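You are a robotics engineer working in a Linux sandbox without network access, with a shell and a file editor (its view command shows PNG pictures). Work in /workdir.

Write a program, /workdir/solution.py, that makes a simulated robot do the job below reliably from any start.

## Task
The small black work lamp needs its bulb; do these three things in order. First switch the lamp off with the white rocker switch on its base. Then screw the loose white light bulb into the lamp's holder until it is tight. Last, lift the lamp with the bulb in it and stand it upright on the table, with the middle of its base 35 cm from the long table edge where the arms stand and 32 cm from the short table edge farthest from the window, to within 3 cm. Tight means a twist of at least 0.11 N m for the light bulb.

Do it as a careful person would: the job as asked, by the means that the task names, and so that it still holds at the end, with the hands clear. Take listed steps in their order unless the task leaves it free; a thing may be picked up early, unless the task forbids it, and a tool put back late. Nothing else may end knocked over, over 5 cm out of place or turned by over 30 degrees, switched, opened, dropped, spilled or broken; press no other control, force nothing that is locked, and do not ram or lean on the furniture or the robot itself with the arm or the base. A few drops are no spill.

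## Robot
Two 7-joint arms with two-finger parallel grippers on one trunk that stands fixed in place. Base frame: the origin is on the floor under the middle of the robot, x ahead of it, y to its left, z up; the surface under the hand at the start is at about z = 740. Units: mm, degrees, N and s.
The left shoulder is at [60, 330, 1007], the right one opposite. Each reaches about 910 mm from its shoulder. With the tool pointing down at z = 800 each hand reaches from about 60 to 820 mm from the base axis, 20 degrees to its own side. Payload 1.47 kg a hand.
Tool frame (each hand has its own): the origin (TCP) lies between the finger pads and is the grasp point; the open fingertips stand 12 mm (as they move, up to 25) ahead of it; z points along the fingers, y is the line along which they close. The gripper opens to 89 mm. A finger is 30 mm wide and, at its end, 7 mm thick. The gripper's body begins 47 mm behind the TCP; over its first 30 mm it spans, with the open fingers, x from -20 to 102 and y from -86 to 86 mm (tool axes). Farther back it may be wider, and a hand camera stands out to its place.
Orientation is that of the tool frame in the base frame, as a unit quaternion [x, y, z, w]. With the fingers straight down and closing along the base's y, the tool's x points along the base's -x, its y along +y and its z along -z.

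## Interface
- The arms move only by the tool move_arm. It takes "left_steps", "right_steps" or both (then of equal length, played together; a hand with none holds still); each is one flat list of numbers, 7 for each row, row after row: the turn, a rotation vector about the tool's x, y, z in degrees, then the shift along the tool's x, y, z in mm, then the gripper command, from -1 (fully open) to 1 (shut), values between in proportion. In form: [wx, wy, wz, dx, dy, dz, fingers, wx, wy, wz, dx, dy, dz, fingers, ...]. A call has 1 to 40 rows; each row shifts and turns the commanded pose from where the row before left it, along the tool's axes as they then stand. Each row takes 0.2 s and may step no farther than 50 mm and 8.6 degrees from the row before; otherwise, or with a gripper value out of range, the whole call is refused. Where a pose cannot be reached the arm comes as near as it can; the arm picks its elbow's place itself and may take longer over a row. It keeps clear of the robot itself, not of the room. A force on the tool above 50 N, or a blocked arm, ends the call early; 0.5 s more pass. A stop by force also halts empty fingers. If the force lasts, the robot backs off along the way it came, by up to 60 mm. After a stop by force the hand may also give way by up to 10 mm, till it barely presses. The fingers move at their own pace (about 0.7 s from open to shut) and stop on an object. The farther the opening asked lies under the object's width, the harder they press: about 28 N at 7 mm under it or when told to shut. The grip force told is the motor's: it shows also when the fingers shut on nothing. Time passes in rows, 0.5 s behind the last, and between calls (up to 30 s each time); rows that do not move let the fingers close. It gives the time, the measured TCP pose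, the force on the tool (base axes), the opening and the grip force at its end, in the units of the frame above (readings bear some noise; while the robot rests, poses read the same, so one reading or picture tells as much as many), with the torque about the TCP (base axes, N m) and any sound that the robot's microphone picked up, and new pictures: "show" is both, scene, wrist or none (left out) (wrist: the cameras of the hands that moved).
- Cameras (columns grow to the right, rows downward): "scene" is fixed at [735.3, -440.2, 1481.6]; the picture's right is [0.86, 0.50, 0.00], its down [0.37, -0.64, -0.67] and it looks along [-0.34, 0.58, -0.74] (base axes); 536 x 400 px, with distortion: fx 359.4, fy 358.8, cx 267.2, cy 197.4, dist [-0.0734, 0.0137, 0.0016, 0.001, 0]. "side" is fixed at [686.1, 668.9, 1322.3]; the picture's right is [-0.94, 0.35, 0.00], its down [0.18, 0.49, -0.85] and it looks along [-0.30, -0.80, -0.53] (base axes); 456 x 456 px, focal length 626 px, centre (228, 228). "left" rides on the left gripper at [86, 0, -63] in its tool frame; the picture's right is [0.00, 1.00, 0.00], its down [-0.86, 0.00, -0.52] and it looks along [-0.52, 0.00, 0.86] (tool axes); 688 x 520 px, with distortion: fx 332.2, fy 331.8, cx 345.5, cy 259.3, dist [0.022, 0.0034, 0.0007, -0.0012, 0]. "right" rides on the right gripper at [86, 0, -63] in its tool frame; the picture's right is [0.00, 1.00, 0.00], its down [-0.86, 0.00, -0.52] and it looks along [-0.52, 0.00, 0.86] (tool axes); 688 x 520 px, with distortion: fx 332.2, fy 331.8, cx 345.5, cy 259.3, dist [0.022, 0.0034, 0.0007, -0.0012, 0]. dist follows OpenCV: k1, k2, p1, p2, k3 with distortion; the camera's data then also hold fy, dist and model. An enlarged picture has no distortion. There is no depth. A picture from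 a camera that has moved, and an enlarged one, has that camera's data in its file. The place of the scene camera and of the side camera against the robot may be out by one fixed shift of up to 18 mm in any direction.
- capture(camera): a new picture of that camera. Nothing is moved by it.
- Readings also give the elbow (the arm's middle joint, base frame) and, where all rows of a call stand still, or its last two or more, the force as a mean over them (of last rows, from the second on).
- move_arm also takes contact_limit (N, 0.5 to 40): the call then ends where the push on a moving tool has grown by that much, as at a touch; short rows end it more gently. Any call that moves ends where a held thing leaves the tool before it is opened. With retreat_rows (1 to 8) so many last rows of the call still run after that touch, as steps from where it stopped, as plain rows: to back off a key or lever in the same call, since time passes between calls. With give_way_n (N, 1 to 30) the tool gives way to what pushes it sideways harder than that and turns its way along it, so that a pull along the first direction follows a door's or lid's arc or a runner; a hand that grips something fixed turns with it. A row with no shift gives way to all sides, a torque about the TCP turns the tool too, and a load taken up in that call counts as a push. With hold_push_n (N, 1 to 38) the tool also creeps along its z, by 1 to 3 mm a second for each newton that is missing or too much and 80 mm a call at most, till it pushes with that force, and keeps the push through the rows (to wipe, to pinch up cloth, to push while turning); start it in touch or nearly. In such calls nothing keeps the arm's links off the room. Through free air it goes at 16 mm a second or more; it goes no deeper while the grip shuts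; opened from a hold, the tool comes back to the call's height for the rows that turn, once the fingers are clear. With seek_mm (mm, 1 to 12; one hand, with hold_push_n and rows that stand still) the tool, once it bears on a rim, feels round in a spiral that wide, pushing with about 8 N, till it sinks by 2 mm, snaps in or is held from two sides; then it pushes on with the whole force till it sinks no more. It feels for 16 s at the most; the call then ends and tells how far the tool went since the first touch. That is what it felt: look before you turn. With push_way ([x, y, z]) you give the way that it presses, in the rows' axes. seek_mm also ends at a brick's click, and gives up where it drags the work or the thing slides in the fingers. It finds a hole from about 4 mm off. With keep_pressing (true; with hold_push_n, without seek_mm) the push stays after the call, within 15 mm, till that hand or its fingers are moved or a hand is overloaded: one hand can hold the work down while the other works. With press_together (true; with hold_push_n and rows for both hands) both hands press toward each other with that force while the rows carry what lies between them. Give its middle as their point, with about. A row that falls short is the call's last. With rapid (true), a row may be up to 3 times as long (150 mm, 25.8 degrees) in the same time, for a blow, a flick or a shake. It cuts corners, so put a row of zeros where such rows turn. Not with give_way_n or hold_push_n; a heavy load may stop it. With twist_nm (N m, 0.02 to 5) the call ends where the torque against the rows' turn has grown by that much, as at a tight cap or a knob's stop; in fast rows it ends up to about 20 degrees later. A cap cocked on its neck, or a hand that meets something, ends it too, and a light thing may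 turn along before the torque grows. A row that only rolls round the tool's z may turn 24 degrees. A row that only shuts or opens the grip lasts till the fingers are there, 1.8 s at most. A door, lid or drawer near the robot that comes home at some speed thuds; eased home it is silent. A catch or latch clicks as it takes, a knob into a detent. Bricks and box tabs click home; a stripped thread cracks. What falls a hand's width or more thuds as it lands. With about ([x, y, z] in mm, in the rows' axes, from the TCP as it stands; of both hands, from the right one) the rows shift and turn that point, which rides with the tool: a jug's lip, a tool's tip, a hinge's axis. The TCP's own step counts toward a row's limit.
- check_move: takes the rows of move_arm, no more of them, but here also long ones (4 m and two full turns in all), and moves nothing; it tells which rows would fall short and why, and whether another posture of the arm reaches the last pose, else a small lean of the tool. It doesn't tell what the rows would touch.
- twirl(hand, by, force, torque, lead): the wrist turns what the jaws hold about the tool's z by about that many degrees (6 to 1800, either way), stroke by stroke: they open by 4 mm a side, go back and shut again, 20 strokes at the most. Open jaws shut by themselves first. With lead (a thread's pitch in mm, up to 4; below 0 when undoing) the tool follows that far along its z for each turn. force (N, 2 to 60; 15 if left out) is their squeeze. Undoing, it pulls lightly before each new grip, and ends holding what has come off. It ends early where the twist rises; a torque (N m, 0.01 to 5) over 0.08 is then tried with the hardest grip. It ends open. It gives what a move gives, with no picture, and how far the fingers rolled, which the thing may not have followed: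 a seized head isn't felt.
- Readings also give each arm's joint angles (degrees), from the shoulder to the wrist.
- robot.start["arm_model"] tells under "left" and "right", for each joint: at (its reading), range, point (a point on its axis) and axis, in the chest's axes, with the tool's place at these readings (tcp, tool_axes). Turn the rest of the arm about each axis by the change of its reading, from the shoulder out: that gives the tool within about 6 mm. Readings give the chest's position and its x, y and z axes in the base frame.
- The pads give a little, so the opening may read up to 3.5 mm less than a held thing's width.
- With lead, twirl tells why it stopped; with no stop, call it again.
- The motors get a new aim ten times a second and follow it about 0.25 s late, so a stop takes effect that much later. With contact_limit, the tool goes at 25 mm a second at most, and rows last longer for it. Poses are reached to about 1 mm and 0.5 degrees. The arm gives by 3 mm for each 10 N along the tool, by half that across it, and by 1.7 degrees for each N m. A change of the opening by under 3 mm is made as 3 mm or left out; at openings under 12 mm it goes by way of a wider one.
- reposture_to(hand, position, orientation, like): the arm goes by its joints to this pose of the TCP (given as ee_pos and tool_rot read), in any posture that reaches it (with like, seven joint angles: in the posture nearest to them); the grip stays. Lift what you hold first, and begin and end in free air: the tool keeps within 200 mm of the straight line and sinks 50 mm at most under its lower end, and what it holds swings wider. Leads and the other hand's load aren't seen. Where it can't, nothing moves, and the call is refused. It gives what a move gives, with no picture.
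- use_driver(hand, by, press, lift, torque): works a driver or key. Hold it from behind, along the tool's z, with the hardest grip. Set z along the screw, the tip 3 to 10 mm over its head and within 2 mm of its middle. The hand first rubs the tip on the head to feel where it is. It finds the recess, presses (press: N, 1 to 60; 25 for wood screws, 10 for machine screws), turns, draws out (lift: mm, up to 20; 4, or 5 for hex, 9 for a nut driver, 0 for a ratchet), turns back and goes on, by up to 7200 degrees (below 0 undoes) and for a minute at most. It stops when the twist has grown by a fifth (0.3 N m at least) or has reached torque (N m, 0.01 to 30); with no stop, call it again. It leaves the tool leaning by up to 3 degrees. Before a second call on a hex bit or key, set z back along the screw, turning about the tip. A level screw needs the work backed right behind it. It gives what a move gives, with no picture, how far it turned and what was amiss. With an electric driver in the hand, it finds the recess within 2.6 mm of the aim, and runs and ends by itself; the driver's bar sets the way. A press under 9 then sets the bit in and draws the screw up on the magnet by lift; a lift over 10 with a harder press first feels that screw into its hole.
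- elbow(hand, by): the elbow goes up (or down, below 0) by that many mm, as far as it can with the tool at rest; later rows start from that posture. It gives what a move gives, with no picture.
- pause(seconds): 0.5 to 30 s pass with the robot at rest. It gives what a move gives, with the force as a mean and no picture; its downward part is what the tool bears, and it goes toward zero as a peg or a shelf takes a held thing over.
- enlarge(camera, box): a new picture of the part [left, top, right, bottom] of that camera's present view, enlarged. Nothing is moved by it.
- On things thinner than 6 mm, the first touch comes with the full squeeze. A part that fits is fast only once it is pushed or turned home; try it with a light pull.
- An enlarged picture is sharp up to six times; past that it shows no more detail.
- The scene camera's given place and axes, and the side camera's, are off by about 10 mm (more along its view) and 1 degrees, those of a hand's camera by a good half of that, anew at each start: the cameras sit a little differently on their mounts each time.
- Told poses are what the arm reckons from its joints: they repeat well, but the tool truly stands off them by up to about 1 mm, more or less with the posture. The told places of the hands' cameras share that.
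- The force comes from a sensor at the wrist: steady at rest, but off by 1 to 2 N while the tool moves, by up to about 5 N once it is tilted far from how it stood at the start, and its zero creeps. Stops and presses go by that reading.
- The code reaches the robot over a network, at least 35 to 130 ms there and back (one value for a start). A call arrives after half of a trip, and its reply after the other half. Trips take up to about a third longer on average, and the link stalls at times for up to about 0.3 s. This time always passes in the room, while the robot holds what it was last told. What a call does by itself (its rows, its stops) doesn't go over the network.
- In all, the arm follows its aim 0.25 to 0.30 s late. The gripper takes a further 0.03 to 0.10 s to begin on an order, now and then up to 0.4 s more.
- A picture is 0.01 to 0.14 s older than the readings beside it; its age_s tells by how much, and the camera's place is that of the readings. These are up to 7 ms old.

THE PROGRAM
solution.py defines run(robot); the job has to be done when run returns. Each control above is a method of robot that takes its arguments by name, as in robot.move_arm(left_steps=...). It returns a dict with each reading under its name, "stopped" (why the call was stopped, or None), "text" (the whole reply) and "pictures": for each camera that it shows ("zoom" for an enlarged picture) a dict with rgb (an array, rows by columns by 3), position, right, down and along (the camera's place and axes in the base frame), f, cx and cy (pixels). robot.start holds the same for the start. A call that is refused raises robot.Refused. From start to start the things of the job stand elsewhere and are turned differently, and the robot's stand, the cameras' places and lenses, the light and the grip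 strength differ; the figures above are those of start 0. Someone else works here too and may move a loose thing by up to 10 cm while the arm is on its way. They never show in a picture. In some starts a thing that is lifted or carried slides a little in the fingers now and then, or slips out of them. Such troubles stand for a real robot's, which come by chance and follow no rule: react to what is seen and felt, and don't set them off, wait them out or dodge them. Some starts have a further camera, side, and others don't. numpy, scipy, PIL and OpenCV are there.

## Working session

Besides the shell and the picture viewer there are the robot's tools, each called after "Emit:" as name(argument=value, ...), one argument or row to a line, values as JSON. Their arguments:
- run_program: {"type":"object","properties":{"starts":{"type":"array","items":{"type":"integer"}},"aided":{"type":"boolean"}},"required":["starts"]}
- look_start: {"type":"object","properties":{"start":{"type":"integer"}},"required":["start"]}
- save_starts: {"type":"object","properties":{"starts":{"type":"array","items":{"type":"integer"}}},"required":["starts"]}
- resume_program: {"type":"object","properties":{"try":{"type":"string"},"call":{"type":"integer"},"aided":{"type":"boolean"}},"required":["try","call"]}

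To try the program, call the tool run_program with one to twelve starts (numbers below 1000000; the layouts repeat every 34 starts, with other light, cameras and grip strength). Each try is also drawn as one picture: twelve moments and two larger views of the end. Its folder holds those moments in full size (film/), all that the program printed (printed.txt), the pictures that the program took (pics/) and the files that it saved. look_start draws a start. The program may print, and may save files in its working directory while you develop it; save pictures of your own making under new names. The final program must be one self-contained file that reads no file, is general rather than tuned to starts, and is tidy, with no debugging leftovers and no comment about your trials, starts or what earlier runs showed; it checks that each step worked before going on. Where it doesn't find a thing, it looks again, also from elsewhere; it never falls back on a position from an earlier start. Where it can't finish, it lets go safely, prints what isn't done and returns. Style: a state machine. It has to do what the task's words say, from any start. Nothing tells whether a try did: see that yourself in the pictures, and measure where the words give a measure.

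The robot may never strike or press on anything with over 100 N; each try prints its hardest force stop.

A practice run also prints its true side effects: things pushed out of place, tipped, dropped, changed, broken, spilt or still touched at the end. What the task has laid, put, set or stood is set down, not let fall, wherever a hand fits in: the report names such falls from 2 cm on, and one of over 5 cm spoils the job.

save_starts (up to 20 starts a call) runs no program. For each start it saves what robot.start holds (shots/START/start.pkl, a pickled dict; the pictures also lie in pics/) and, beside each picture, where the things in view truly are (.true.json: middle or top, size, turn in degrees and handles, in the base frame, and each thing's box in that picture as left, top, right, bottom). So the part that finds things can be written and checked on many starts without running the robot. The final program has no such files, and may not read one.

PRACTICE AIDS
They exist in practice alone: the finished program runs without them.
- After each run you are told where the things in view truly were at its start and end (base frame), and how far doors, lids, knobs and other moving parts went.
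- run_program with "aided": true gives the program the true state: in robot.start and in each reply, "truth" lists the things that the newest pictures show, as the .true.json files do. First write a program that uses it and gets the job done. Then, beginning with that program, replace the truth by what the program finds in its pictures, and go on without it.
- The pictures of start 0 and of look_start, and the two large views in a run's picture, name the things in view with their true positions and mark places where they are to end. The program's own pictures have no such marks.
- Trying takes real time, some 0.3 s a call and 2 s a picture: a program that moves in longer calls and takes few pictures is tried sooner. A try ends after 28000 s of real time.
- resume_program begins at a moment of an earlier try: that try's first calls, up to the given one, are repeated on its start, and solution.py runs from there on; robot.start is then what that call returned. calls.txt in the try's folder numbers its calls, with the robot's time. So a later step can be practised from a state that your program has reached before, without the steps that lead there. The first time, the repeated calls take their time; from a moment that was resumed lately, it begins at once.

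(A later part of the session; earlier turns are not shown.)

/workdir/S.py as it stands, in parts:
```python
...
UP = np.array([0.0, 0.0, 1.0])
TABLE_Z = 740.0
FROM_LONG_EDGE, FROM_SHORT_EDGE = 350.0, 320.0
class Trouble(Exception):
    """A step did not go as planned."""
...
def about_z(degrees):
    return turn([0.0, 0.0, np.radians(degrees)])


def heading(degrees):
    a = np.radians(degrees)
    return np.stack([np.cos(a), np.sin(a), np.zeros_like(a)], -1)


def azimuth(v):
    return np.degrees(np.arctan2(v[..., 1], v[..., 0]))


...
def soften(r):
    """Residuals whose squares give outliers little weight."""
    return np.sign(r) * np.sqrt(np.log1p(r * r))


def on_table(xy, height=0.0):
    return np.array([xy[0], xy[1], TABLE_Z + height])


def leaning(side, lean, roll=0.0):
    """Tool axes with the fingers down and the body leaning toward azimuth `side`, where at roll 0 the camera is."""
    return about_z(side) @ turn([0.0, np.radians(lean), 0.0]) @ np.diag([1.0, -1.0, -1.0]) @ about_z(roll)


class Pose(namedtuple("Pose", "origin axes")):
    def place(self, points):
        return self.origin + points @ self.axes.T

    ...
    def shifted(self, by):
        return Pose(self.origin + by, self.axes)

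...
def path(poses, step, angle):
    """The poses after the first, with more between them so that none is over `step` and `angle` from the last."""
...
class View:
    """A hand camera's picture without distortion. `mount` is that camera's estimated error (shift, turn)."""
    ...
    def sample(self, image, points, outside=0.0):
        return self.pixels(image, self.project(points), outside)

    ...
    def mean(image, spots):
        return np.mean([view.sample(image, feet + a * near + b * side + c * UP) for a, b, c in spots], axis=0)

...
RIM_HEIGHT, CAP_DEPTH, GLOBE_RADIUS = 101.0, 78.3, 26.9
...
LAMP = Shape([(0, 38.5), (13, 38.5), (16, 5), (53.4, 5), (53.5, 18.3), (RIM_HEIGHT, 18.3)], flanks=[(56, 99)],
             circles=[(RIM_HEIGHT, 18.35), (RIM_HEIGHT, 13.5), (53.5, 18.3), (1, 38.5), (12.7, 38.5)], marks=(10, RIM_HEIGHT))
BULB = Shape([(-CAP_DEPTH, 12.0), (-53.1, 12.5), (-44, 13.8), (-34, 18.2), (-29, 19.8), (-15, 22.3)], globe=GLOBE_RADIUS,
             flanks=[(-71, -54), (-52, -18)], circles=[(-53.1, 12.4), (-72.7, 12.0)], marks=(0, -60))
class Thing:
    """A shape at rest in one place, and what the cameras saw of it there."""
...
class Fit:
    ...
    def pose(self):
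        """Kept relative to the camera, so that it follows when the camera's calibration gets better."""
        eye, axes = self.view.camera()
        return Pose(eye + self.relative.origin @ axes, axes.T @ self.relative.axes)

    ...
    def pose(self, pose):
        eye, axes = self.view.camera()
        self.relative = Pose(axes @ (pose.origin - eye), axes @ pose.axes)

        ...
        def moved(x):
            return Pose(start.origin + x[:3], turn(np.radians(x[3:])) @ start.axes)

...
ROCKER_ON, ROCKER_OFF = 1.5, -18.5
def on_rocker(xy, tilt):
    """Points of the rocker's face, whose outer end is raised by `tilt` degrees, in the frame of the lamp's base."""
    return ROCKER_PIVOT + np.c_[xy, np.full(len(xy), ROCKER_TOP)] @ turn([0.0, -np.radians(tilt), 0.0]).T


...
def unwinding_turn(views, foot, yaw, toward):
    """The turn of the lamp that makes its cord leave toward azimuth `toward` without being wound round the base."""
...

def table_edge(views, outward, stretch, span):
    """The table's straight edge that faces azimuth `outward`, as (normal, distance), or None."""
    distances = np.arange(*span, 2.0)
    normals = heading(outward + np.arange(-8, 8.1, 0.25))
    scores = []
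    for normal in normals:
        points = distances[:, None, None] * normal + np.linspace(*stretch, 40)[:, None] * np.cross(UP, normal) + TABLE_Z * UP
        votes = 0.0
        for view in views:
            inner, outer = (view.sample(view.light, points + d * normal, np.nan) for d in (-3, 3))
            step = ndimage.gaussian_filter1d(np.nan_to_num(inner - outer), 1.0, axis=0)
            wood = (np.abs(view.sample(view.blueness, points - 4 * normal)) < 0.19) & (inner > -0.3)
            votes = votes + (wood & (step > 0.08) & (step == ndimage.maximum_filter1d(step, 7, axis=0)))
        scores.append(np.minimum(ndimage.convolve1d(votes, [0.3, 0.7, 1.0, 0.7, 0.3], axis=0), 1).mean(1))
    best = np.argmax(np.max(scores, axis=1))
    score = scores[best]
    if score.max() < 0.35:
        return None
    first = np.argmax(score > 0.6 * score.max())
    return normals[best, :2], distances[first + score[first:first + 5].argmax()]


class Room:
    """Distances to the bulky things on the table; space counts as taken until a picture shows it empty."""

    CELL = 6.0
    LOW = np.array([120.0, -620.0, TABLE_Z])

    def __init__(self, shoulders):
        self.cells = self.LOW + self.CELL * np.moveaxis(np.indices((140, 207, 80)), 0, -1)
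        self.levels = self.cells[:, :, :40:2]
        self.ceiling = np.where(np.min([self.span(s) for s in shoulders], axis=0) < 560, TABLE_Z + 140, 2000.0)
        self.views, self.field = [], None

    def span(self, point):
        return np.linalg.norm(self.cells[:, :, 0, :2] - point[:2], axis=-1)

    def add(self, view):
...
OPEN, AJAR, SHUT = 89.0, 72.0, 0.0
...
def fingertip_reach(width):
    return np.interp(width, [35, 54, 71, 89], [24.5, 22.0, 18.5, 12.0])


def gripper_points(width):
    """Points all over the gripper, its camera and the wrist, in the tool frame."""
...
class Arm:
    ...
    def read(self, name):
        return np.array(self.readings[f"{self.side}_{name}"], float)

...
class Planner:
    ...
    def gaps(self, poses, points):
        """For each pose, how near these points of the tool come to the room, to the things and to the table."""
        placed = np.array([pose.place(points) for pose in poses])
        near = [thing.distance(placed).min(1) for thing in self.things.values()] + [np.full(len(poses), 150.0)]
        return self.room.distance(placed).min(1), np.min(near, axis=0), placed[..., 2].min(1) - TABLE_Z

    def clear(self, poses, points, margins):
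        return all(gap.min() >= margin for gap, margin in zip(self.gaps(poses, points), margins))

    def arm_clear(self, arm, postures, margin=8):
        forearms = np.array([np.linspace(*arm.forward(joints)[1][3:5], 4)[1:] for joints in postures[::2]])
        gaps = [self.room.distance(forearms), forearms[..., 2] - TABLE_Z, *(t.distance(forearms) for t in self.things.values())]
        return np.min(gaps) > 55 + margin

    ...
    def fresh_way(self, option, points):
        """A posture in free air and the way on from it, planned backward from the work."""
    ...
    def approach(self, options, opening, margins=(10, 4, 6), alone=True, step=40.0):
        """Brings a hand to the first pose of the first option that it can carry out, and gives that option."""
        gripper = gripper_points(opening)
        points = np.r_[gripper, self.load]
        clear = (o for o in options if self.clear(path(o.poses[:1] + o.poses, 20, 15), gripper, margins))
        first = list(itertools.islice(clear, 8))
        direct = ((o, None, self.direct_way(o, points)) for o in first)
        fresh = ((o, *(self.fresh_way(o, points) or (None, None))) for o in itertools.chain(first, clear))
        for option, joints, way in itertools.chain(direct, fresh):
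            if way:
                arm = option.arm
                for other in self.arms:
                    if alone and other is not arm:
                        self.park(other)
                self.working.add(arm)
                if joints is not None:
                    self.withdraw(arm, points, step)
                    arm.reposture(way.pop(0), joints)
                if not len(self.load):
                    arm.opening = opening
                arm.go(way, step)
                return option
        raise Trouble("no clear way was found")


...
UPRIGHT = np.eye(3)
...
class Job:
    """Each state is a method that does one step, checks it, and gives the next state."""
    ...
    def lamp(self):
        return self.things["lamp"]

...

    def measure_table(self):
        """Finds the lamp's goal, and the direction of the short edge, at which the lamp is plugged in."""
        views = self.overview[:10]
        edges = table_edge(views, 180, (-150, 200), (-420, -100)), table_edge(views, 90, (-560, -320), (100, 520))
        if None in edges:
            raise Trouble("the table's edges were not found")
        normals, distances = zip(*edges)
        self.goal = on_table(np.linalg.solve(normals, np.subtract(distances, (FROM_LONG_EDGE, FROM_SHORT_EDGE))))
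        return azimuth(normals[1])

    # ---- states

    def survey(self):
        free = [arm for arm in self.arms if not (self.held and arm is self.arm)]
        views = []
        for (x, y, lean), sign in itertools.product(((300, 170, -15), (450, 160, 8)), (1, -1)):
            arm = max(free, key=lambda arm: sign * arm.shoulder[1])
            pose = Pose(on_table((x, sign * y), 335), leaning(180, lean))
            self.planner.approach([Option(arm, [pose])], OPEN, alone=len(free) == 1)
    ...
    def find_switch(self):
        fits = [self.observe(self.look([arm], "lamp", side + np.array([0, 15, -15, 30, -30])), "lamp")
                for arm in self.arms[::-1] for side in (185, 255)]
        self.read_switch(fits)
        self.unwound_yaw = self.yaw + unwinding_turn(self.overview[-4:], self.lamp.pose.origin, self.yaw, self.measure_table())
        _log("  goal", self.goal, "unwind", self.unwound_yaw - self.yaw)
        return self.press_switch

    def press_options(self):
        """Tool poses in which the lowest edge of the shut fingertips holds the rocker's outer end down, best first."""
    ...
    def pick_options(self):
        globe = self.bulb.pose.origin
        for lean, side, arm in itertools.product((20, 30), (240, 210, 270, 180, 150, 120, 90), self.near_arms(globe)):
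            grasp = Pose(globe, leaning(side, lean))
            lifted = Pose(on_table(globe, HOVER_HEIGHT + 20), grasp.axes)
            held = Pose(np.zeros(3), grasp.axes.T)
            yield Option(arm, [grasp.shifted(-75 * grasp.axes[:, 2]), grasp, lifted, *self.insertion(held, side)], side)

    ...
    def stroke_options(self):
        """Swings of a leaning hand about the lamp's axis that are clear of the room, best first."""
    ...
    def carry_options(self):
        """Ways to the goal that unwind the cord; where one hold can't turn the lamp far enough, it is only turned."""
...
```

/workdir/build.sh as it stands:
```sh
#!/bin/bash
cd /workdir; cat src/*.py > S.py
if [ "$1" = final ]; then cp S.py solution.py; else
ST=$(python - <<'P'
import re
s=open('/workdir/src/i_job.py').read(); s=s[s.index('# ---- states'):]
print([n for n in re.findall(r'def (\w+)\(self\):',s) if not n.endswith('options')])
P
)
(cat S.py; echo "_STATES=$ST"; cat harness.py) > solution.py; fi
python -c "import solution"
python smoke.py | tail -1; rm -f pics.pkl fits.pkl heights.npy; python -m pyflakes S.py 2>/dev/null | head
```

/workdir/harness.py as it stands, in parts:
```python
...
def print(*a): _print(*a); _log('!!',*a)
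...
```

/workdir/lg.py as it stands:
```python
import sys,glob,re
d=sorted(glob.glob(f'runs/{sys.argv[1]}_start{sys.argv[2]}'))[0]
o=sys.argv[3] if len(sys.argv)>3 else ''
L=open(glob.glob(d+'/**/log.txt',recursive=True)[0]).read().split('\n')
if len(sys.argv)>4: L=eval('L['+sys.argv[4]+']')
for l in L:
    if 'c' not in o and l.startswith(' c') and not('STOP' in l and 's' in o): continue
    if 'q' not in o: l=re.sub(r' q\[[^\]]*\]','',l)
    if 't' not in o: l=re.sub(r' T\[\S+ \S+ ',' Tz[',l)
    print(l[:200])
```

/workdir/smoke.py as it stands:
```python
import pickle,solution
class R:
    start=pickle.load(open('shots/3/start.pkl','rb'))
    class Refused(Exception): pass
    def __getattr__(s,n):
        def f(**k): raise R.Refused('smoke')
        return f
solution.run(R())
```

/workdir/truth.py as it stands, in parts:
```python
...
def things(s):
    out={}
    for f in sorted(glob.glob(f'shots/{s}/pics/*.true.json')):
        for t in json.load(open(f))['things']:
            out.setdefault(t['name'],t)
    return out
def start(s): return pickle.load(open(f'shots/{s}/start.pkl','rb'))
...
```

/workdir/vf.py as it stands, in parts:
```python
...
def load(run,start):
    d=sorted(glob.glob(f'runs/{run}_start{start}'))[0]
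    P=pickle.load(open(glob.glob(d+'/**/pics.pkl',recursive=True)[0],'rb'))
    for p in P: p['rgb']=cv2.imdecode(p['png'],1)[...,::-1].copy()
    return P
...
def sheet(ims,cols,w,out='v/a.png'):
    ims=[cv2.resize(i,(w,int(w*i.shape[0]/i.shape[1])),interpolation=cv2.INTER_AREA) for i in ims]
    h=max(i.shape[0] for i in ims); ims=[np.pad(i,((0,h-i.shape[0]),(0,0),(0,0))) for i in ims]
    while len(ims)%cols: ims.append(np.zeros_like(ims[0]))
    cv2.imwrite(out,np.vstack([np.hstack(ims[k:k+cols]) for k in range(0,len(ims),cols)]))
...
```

```bash
cd /workdir; python lg.py 018 18 ct | awk '/== move_lamp/{f++} f==1' | grep -v "fit\|TRUTH light" | cut -c1-130 | head -24; python lg.py 018 21 c | awk '/== reach_bulb/{f++} f==1' | grep -v "TRUTH light\|==\|pause" | cut -c1-100 | head -34
```

```text
== move_lamp cpu39
 c143 move_ l n13 t269 [490.7 161.8 817.5] F[0.1 -0.2 -0.1] T[0.020 -0.010 0.050] w71.8 
  option left lean65 side184 cam184 None gaps [19 5 6] cpu41
  height 153.2
 c145 move_ l n6 t271 [569.8 167.2 817.9] F[0.5 -0.5 0.0] T[0.030 0.010 0.070] w71.8 
 c146 move_ l n1 t272 [570.9 166.8 818.2] F[0.0 -0.1 -0.1] T[0.010 -0.010 0.030] w71.8 
 c147 move_ l n1 t274 [570.7 165.8 818.2] F[-0.4 0.2 0.8] T[0.090 -0.110 0.120] w36.4 
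 c148 move_ l n4 t275 [570.4 166.3 848.6] F[0.0 -0.5 -6.3] T[0.000 -0.030 0.060] w35.7 
  TRUTH work lamp [569.0, 167.0, 799.0] yaw 105.0 tilt 0
 c149 pause l n0 t276 [570.6 166.2 850.2] F[0.2 -0.4 -6.1] T[-0.010 -0.010 0.050] w35.7 
 c150 move_ l n24 conta=3.50 t282 [570.1 166.1 849.3] F[0.8 -0.4 -6.1] T[0.060 -0.070 -0.010] w35.7 
  TRUTH work lamp [569.0, 166.0, 800.0] yaw 168.0 tilt 1
 c151 pause l n0 t283 [570.7 166.3 850.1] F[0.6 -0.5 -5.9] T[0.050 -0.070 -0.020] w35.7 
 c152 move_ l n21 conta=10.00 t285 [570.6 166.7 840.1] F[1.0 -0.1 -3.7] T[0.010 -0.090 0.010] w35.7 STOP stopped in row 9 (left ha
  TRUTH work lamp [570.0, 166.0, 790.0] yaw 168.0 tilt 0
 c153 pause l n0 t286 [570.7 166.7 840.1] F[0.5 -0.3 -4.3] T[0.030 -0.070 0.000] w35.7 
 c154 move_ l n1 t288 [570.7 166.7 840.1] F[0.0 -0.3 -0.4] T[0.080 -0.020 0.030] w72.4 
 c155 move_ l n6 t289 [538.4 93.3 839.6] F[0.2 -0.3 -0.3] T[0.060 -0.010 0.040] w72.4 
== inspect_lamp cpu42
 c156 move_ l n8 t293 [436.2 142.3 1050.5] F[0.3 -0.6 -0.2] T[0.060 0.000 0.060] w72.4 
 c157 repos l n0 t298 [466.8 225.5 1049.8] F[0.0 -0.3 0.1] T[0.040 -0.010 0.020] w72.4 
 c158 move_ l n5 t299 [528.8 208.5 914.2] F[0.0 -0.1 0.5] T[0.020 0.000 0.010] w88.9 
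  option left lean9 side135 cam135 None gaps [56 36 160] cpu43
  height 154.1
 c57 move_ r n19 t121 [413.8 -103.3 1049.7] F[-0.1 0.1 -0.2] Tz[-0.020] w71.7 
 c58 repos r n0 t123 [414.9 -105.4 1050.4] F[0.0 -0.1 0.2] Tz[-0.010] w71.7 
 c59 move_ r n19 t128 [629.5 33.5 899.8] F[0.1 0.1 0.0] Tz[0.000] w71.7 
  option right lean20 side280 cam280 [20 280 80] gaps [82 10 138] cpu30
  fit LAMP [631.4 32.5 740.1] ax[-0.0 -0.1] sup0.79/176 pic 20
  fit BULB [631.3 33.1 900.0] ax[-0.1 0.3] sup0.91/86 pic 20
  height 159.8
 c61 move_ r n1 t129 [631.7 32.9 899.7] F[0.0 0.4 0.0] Tz[0.000] w72.1 
 c63 move_ r n1 t132 [631.3 32.2 899.9] F[-1.6 0.7 0.1] Tz[-0.010] w53.0 
  TRUTH work lamp [630.0, 31.0, 791.0] yaw 75.0 tilt 1
 c64 move_ r n2 t133 [631.2 32.4 899.8] F[-2.8 0.0 4.3] Tz[-0.010] w53.0 
  TRUTH work lamp [630.0, 32.0, 791.0] yaw 75.0 tilt 0
 c65 move_ r n2 t134 [631.1 32.6 899.8] F[-3.7 -0.4 6.8] Tz[-0.030] w53.0 
 c66 move_ r n1 t135 [631.3 32.4 899.8] F[-4.5 -0.1 8.1] Tz[-0.030] w53.0 
  TRUTH work lamp [630.0, 32.0, 791.0] yaw 75.0 tilt 1
 c67 move_ r n12 twist=0.11 t138 [631.7 33.3 898.9] F[-3.2 -0.1 7.9] Tz[0.010] w53.0 
  TRUTH work lamp [631.0, 33.0, 791.0] yaw 73.0 tilt 0
 c68 move_ r n1 t139 [631.5 33.3 898.9] F[0.1 0.2 0.1] Tz[-0.010] w71.7 
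  screwed 59.90761493959391
 c69 move_ r n8 t141 [631.0 32.4 894.5] F[-0.7 0.6 0.5] Tz[-0.020] w71.7 
  fit LAMP [631.9 33.3 739.6] ax[-0.0 -0.0] sup0.75/174 pic 21
  fit BULB [631.8 33.8 899.2] ax[-0.4 0.5] sup0.88/77 pic 21
  height 159.6
 c71 move_ r n1 t143 [631.9 32.4 899.5] F[0.6 0.1 0.1] Tz[0.030] w71.7 
 c73 move_ r n1 t146 [631.6 32.1 899.6] F[-0.6 -0.1 0.0] Tz[0.020] w53.7 
 c74 move_ r n2 t147 [631.5 32.2 899.6] F[-2.0 -0.8 4.1] Tz[0.010] w53.7 
 c75 move_ r n2 t148 [631.5 32.2 899.6] F[-3.3 -1.5 7.8] Tz[0.020] w53.7 
 c76 move_ r n12 twist=0.11 t151 [632.6 32.8 899.3] F[-2.2 -0.3 7.6] Tz[0.030] w53.7 
  TRUTH work lamp [631.0, 33.0, 791.0] yaw 73.0 tilt 1
 c77 move_ r n1 t152 [632.8 33.3 899.1] F[0.2 0.1 0.2] Tz[0.000] w72.1 
  TRUTH work lamp [630.0, 33.0, 790.0] yaw 73.0 tilt 0
  screwed 119.51868166478255
 c78 move_ r n8 t155 [629.6 32.3 893.1] F[0.4 0.4 0.2] Tz[0.020] w72.1 
  fit LAMP [631.6 34.0 740.1] ax[-0.0 -0.1] sup0.78/175 pic 22
```

```bash
cd /workdir; cat > e1.py <<'E'
from S import *; from vf import load,sheet
ims=[]
for run,s in (('018',21),('018',31)):
    P=load(run,s); W=[p for p in P if p['state'] in('survey','find_switch') and p['cam']!='zoom'][:8]
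    M=[p for p in P if p['state']=='press_switch'][0]['mounts']; V=[View(p,M[p['cam']=='right']) for p in W]
    T=np.array(P[-1]['truth']['table corner']['top']); print(s,T,table_edge(V,90,(-560,-320),(100,520)),T[1]+360)
    for k in (0,2,3,5):
        gx,gy=np.meshgrid(np.arange(250,750,1.5),np.arange(T[1]+430,T[1]+280,-1.5))
        im=V[k].sample(cv2.undistort(W[k]['rgb'],np.array([[W[k]['f'],0,W[k]['cx']],[0,W[k]['f'],W[k]['cy']],[0,0,1]]),np.array(W[k]['dist'])).astype(np.float32),np.stack([gx,gy,0*gx+740],-1))[...,::-1].astype(np.uint8).copy()
        im[47,::6]=(0,0,255); ims.append(im)
sheet(ims,2,600)
E
python e1.py
```

```text
21 [ 630. -120.  740.] (array([0.03053851, 0.99953359]), np.float64(250.0)) 240.0
31 [630. -70. 740.] (array([0.01745241, 0.9998477 ]), np.float64(292.0)) 290.0
```

View /workdir/v/a.png

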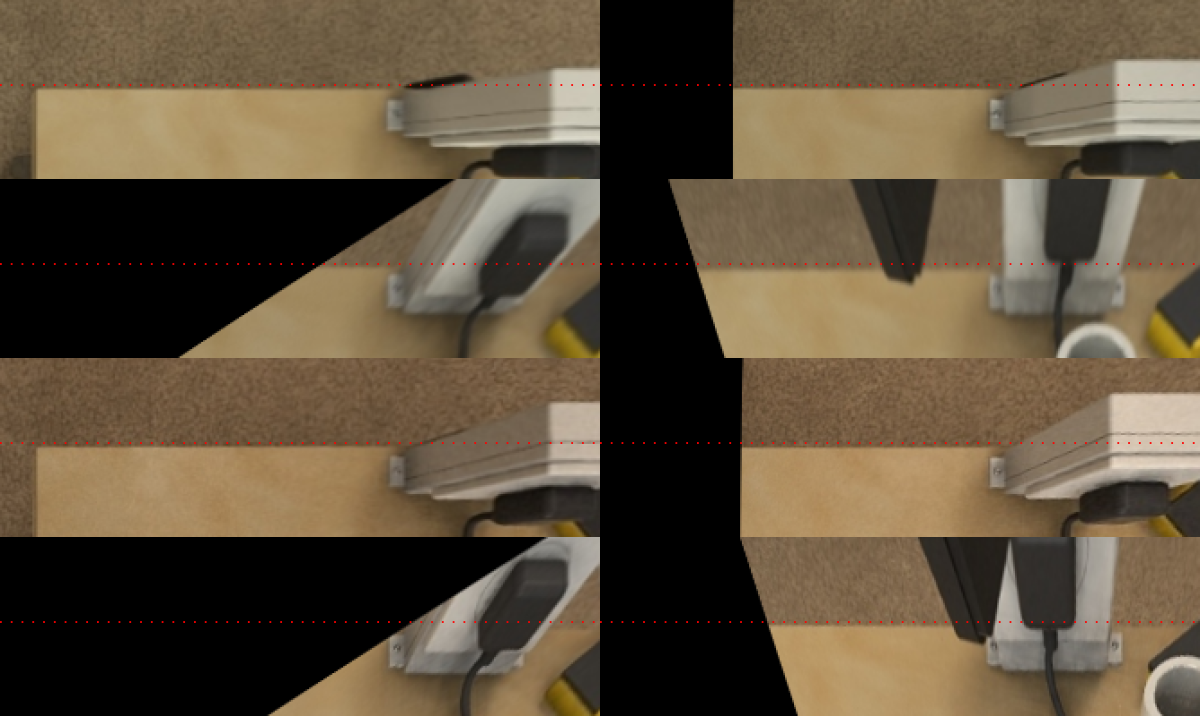

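```bash
cd /workdir; python - <<'E'
s=open('src/f_room.py').read()
a=s.index("def table_edge"); b=s.index("class Room")
s=s[:a]+'''def table_edge(views, outward, stretch, span):
    """Points on the table's straight edge that faces about azimuth `outward`, where wood steps down to a darker floor."""
    distances = np.arange(*span, 2.0)
    best = 0.35, None
    for normal in heading(outward + np.arange(-8, 8.1, 0.5)):
        points = distances[:, None, None] * normal + np.linspace(*stretch, 40)[:, None] * np.cross(UP, normal) + TABLE_Z * UP
        votes = 0
        for view in views:
            inner, outer = (view.sample(view.light, points + d * normal, np.nan) for d in (-3, 3))
            step = ndimage.gaussian_filter1d(np.nan_to_num(inner - outer), 1.0, axis=0)
            wood = (np.abs(view.sample(view.blueness, points - 4 * normal)) < 0.19) & (inner > -0.3)
            votes = votes + (wood & (step > 0.08) & (step == ndimage.maximum_filter1d(step, 7, axis=0)))
        score = np.minimum(ndimage.convolve1d(1.0 * votes, [0.3, 0.7, 1.0, 0.7, 0.3], axis=0), 1).mean(1)
        if score.max() > best[0]:
            first = np.argmax(score > 0.6 * score.max())
            band = slice(max(first - 3, 0), first + 8)
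            best = score.max(), np.repeat(points[band].reshape(-1, 3), votes[band].ravel(), axis=0)
    if best[1] is None:
        raise Trouble("an edge of the table was not found")
    return best[1]


def measure_table(views):
    """The lamp's goal, and the azimuth that the short edge away from the window faces."""
    long_edge = table_edge(views, 180, (-150, 200), (-420, -100))
    short_edge = table_edge(views, 90, (-560, -320), (100, 520))

    def residuals(x):
        goal = on_table(x)
        return soften(np.r_[(long_edge - goal) @ heading(x[2] + 90) - FROM_LONG_EDGE,
                            (short_edge - goal) @ heading(x[2]) - FROM_SHORT_EDGE] / 2)

    x = least_squares(residuals, [long_edge[:, 0].mean() + FROM_LONG_EDGE, short_edge[:, 1].mean() - FROM_SHORT_EDGE, 90.0]).x
    return on_table(x), x[2]


'''+s[b:]
open('src/f_room.py','w').write(s)
s=open('src/i_job.py').read()
a=s.index("    def measure_table(self):"); b=s.index("    # ---- states")
s=s[:a]+s[b:]
s=s.replace('''        self.unwound_yaw = self.yaw + unwinding_turn(self.overview[-4:], self.lamp.pose.origin, self.yaw, self.measure_table())
''','''        self.goal, socket_side = measure_table(self.overview)
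        self.unwound_yaw = self.yaw + unwinding_turn(self.overview[-4:], self.lamp.pose.origin, self.yaw, socket_side)
''')
open('src/i_job.py','w').write(s)
s=open('src/h_plan.py').read()
s=s.replace('''        clear = (o for o in options if self.clear(path(o.poses[:1] + o.poses, 20, 15), gripper, margins))
''','''        clear = (option for option in options if self.fits(option, gripper, margins))
''')
s=s.replace('''    def arm_clear(self''','''    def fits(self, option, points, margins):
        """Whether there is space for an option; beyond its second pose the things count no more, as they are moved."""
        return (self.clear(path(option.poses[:1] + option.poses[:2], 20, 15), points, margins)
                and self.clear(path(option.poses[-1:] + option.poses[:0:-1] + option.poses[1:2], 20, 15) or option.poses, points, (margins[0], 0, margins[2])))

    def arm_clear(self''')
s=s.replace("path(option.poses[-1:] + option.poses[:0:-1] + option.poses[1:2], 20, 15) or option.poses, points","path(option.poses[:1] + option.poses, 20, 15), points")
open('src/h_plan.py','w').write(s)
E
./build.sh; cat > e2.py <<'E'
from S import *; from vf import load; import glob,sys,time
for d in sorted(sum([glob.glob(f'runs/{r}_start*') for r in sys.argv[1].split(',')],[])):
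    run,s=d[5:].split('_start')
    P=load(run,s); W=[p for p in P if p['state'] in('survey','find_switch') and p['cam']!='zoom'][:8]
    M=P[-1]['mounts']; V=[View(p,M[p['cam']=='right']) for p in W]
    T=np.array(P[-1]['truth']['table corner']['top']); t=time.time(); g,a=measure_table(V); print(s,np.round(g-T-[0,40,0],1),round(a,2),'%.1fs'%(time.time()-t))
E
python e2.py 015,017,018
cat > pl.py <<'E'
# offline planning feasibility
import S,sys,time,glob; from S import *; from truth import things,start
H=np.load('runs/018_start21/heights.npy'); T0=np.array([630,-120])
class Rb:
    class Refused(Exception): pass
def setup(s,lamp=None,yaw=None,bulb=None):
    r=Rb(); r.start=start(s); t=things(s); j=Job(r); T=np.array(t['table corner']['top'],float)
    room=j.planner.room; room.heights=ndimage.shift(H,(T[:2]-T0)/6,order=0,mode='nearest')
    j.goal=T+[0,40,0]
    j.things['lamp']=Thing(LAMP,Pose(on_table(t['work lamp']['centre'] if lamp is None else T[:2]+lamp),UPRIGHT))
    j.things['bulb']=Thing(BULB,Pose(on_table(t['light bulb']['centre'] if bulb is None else T[:2]+bulb,CAP_DEPTH),UPRIGHT))
    room.field=room.CELL*ndimage.distance_transform_edt(room.cells[...,2]>room.heights[...,None]-room.CELL)
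    j.yaw=(t['work lamp']['yaw']-90 if yaw is None else yaw)
    ex=(j.yaw-68)%360; j.unwound_yaw=j.yaw+(90-ex if ex<290 else 450-ex)
    return j
def first(j,options,opening,margins=(10,4,6)):
    g=gripper_points(opening); t=time.time(); n=0
    for k,o in enumerate(options):
        if j.planner.fits(o,g,margins):
            n+=1
            if j.planner.fresh_way(o,g): return o,f"{o.arm.side[0]} {n}/{k} room{j.planner.gaps(o.poses,g)[0].min():.0f} {time.time()-t:.0f}s"
    return None,f'NONE({n}) {time.time()-t:.0f}s'
def lean(p): return 'L%.0f/%.0f/%.0f'%(np.degrees(np.arccos(-p.axes[2,2])),azimuth(-p.axes[:,2])%360,azimuth(p.axes[:,0])%360)
def test(j,name):
    out=[name]
    o,m=first(j,j.press_options(),SHUT,(10,2,6)); out+=['| press',m,o and lean(o.poses[0])]
    o,m=first(j,j.pick_options(),AJAR,(20,6,6)); out+=['| pick',m,o and o.detail]
    j.things['bulb']=Thing(BULB,Pose(j.lamp.pose.origin+160*UP,UPRIGHT))
    o,m=first(j,j.stroke_options(),AJAR); out+=['| str',m,o and '%d/%d/%d'%o.detail]
    j.yaw-=15
    o,m=first(j,j.carry_options(),AJAR); out+=['| carry',m,o and '%s>%s w%.0f %s'%(lean(o.poses[1])[:-4],lean(o.poses[-1])[4:7],j.unwound_yaw-j.yaw,'' if np.linalg.norm(on_table(o.poses[-2].origin)-j.goal)<1 else 'INPLACE')]
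    print(*out,flush=True)
if __name__=='__main__':
    for s in eval(sys.argv[1]): test(setup(s),f'{s:2d}')
E
(python pl.py "range(0,34,2)" > /tmp/a.txt &  python pl.py "range(1,34,2)" > /tmp/b.txt; wait); sort -n /tmp/a.txt /tmp/b.txt
```

```text
survey: move_arm was refused (smoke)
3 [-0.7 -5.5  0. ] 89.76 1.0s
8 [-3.  -5.9  0. ] 90.09 1.0s
13 [-2.2 -4.9  0. ] 89.77 1.0s
18 [-0.4 -7.4  0. ] 89.55 1.0s
21 [-1.8 -4.5  0. ] 89.8 0.9s
31 [-1.8 -4.4  0. ] 89.82 0.9s
 0 | press l 1/0 room46 0s L20/300/2 | pick r 1/0 room73 0s 240 | str l 3/2 room63 0s 20/300/140 | carry l 11/108 room25 1s L55/174>256 w151 INPLACE
 1 | press l 1/0 room102 0s L20/200/138 | pick r 1/0 room100 0s 240 | str l 1/0 room70 0s 20/290/140 | carry l 1/0 room83 0s L55/180>180 w16 
 2 | press l 1/0 room32 0s L20/100/38 | pick r 1/0 room69 0s 240 | str l 28/27 room63 2s 20/260/110 | carry r 8/101 room22 1s L55/158>242 w152 INPLACE
 3 | press l 1/0 room119 0s L20/160/222 | pick r 1/0 room114 0s 240 | str l 1/0 room91 0s 20/290/140 | carry l 1/0 room71 0s L55/181>179 w-27 
 4 | press l 1/0 room114 0s L20/160/222 | pick r 2/1 room103 0s 240 | str l 121/120 room93 7s 20/270/60 | carry l 1/0 room72 0s L55/180>180 w-22 
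 5 | press r 2/1 room83 0s L20/180/118 | pick l 1/0 room113 0s 240 | str l 3/2 room97 0s 20/300/140 | carry r 2/1 room81 0s L55/170>190 w44 
 6 | press l 1/0 room95 0s L20/180/62 | pick r 1/0 room118 0s 240 | str l 1/0 room97 0s 20/290/140 | carry l 1/0 room88 0s L55/193>167 w-51 
 7 | press l 1/0 room71 0s L20/140/202 | pick r 1/0 room39 0s 240 | str l 35/34 room47 2s 20/230/80 | carry l 1/0 room55 0s L55/180>180 w-14 
 8 | press l 1/0 room92 0s L20/240/302 | pick r 1/0 room66 0s 240 | str l 1/0 room58 0s 20/290/140 | carry l 5/4 room58 0s L55/250>130 w-144 
 9 | press r 2/1 room41 0s L20/240/122 | pick r 1/0 room47 0s 240 | str l 21/20 room42 1s 20/250/110 | carry l 2/1 room65 0s L55/216>144 w-97 
10 | press l 1/0 room102 0s L20/160/42 | pick r 1/0 room79 0s 240 | str r 88/87 room62 5s 20/280/80 | carry r 1/0 room91 0s L55/180>180 w-20 
11 | press l 1/0 room47 0s L20/240/302 | pick l 1/0 room97 0s 240 | str l 1/0 room62 0s 20/290/140 | carry l 45/56 room88 3s L55/252>148 w-151 
12 | press r 2/1 room122 0s L20/120/182 | pick r 1/0 room62 0s 240 | str l 30/29 room57 2s 20/260/110 | carry r 1/0 room100 0s L55/180>180 w-8 
13 | press NONE(0) 0s None | pick r 1/0 room36 0s 240 | str r 68/67 room47 4s 20/190/60 | carry l 38/61 room33 3s L55/219>101 w-168 
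14 | press l 1/0 room60 0s L20/160/278 | pick l 1/0 room70 0s 240 | str l 111/110 room57 6s 20/270/60 | carry r 2/1 room58 0s L55/157>203 w71 
15 | press NONE(0) 0s None | pick r 1/0 room115 0s 240 | str r 29/28 room108 2s 20/200/140 | carry r 1/0 room127 0s L55/210>150 w-86 
16 | press r 2/1 room63 0s L30/260/143 | pick r 1/0 room96 0s 240 | str l 29/28 room85 2s 20/270/110 | carry l 38/49 room103 3s L55/243>137 w-154 
17 | press l 1/0 room61 0s L20/180/118 | pick r 1/0 room118 0s 240 | str l 3/2 room90 0s 20/300/140 | carry l 1/0 room65 0s L55/158>202 w69 
18 | press l 1/0 room29 0s L20/100/38 | pick l 1/0 room72 0s 240 | str l 3/2 room49 0s 20/300/140 | carry l 7/108 room30 1s L55/171>259 w161 INPLACE
19 | press r 2/1 room53 0s L30/260/143 | pick l 2/1 room80 0s 240 | str l 1/0 room53 0s 20/290/140 | carry r 45/60 room33 3s L55/216>104 w-160 
20 | press l 1/0 room96 0s L20/180/298 | pick r 1/0 room113 0s 240 | str l 3/2 room73 0s 20/300/140 | carry l 1/0 room101 0s L55/166>193 w52 
21 | press r 4/3 room62 0s L20/280/162 | pick r 1/0 room110 0s 240 | str l 38/37 room101 3s 20/260/110 | carry l 28/45 room59 2s L55/240>120 w-172 
22 | press l 1/0 room65 0s L20/160/278 | pick r 1/0 room59 0s 240 | str l 69/68 room59 3s 20/240/80 | carry r 1/0 room68 0s L55/162>198 w62 
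23 | press r 2/1 room28 0s L20/240/122 | pick r 1/0 room51 0s 240 | str l 50/49 room56 3s 20/230/80 | carry l 62/93 room44 5s L55/233>147 w-156 INPLACE
24 | press l 1/0 room93 0s L20/200/318 | pick r 1/0 room112 0s 240 | str l 1/0 room85 0s 20/290/140 | carry l 1/0 room70 0s L55/180>180 w14 
25 | press l 1/0 room48 0s L20/180/118 | pick r 1/0 room84 0s 240 | str l 25/24 room70 2s 20/270/110 | carry l 1/0 room82 0s L55/164>196 w58 
26 | press r 2/1 room40 0s L20/200/262 | pick r 1/0 room23 0s 240 | str r 6/5 room42 0s 20/190/60 | carry l 2/1 room41 0s L55/222>138 w-109 
27 | press l 3/104 room12 0s L20/200/318 | pick r 1/0 room72 0s 240 | str l 3/2 room63 0s 20/300/140 | carry l 1/12 room16 0s L55/174>226 w76 
28 | press r 2/1 room51 0s L50/260/170 | pick r 1/2 room47 0s 210 | str r 11/10 room43 1s 20/190/80 | carry r 1/0 room64 0s L55/180>180 w-26 
29 | press r 4/3 room49 0s L50/260/170 | pick r 2/1 room28 0s 240 | str l 17/16 room57 1s 20/210/60 | carry r 1/0 room74 0s L55/180>180 w-16 
30 | press r 4/3 room31 0s L50/180/90 | pick r 1/0 room67 0s 240 | str l 3/2 room59 0s 20/300/140 | carry l 1/4 room13 0s L55/166>214 w73 
31 | press l 9/8 room27 0s L20/100/38 | pick l 2/1 room43 0s 240 | str l 53/52 room41 3s 20/250/80 | carry l 11/144 room24 1s L55/168>232 w164 INPLACE
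32 | press l 1/0 room85 0s L20/80/142 | pick r 1/0 room22 0s 240 | str l 17/16 room39 1s 20/220/80 | carry r 1/0 room73 0s L55/172>188 w40 
33 | press l 1/0 room111 0s L20/240/302 | pick r 1/0 room104 0s 240 | str l 1/0 room82 0s 20/290/140 | carry l 41/48 room92 4s L55/235>145 w-141 
```

```bash
cd /workdir; cat > p2.py <<'E'
from pl import *
for s in (13,15,27):
    j=setup(s); base=Pose(j.lamp.pose.origin,about_z(j.yaw)); R=[]
    tip=np.array([(x,y,fingertip_reach(SHUT)) for x in(-15,15) for y in(-6.5,6.5)]); backs=tip*[0.55,2,1]-8*UP
    body=gripper_points(SHUT); body=body[body[:,2]<5]
    spot,ahead,beside=base.place(on_rocker([(5.3,0),(6.3,0),(5.3,1)],ROCKER_OFF)); normal=np.cross(ahead-spot,beside-spot)
    for side,ln,roll in itertools.product(range(0,360,10),(0,10,20,30,40,50,60),range(-180,180,15)):
        axes=leaning(side,ln,roll); h=tip@axes.T@normal; w=np.exp(h.min()-h)
        p=Pose(spot-axes@(w@tip/w.sum()),axes)
        g=np.min(j.planner.gaps([p,p.shifted(15*UP),p.shifted(40*UP)],body),axis=1)
        R.append((side,ln,roll,*g,(backs@axes.T@normal).min()-h.min(),w.sum()))
    R=np.array(R); ok=(R[:,3]>=10)&(R[:,5]>=6)
    print(s,'yaw',j.yaw%360); np.set_printoptions(precision=1,suppress=True)
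    Q=R[ok]; print(Q[np.argsort(-Q[:,4])[:7]])
E
python p2.py
```

```text
13 yaw 341.0
[[ 250.    50.   105.    12.1   14.7   19.1    0.5    1. ]
 [  80.    60.   -90.    15.9   14.1   11.     0.1    1. ]
 [  80.    60.  -105.    11.5   13.1    6.3   -1.8    1.1]
 [  90.    60.   -90.    31.    12.2   11.    -0.6    1. ]
 [ 240.    40.   105.    22.9   12.    30.3    1.7    1. ]
 [ 240.    50.   105.    27.2   11.7   19.2   -0.1    1. ]
 [  90.    40.  -105.    16.    11.5   30.4    1.2    1. ]]
15 yaw 259.0
[[170.   60.  -75.  128.8  12.9   6.1  -1.2   1.1]
 [170.   60.  105.  128.8  12.9   6.1  -1.2   1.1]
 [160.   60.   90.  127.7  12.7  11.    0.1   1. ]
 [160.   60.  -90.  135.5  12.7  11.    0.1   1. ]
 [160.   50.  105.  127.5  12.4  19.1   0.    1. ]
 [160.   50.  -75.  166.1  12.4  19.1   0.    1. ]
 [160.   60.  105.  126.6  12.    6.3  -1.8   1.1]]
27 yaw 97.0
[[ 180.    50.  -105.    14.4   17.7   19.1    1.     1. ]
 [ 180.    50.    75.    14.4   17.7   19.1    1.     1. ]
 [ 170.    60.   -90.    12.6   17.1   11.     1.4    1. ]
 [ 180.    40.  -105.    12.5   16.9   30.3    2.9    1. ]
 [ 180.    60.    90.    12.    16.9   11.     1.     1. ]
 [ 180.    60.   -90.    26.7   16.9   11.     1.     1. ]
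 [ 190.    50.    75.    26.9   16.    19.1    0.4    1. ]]
```

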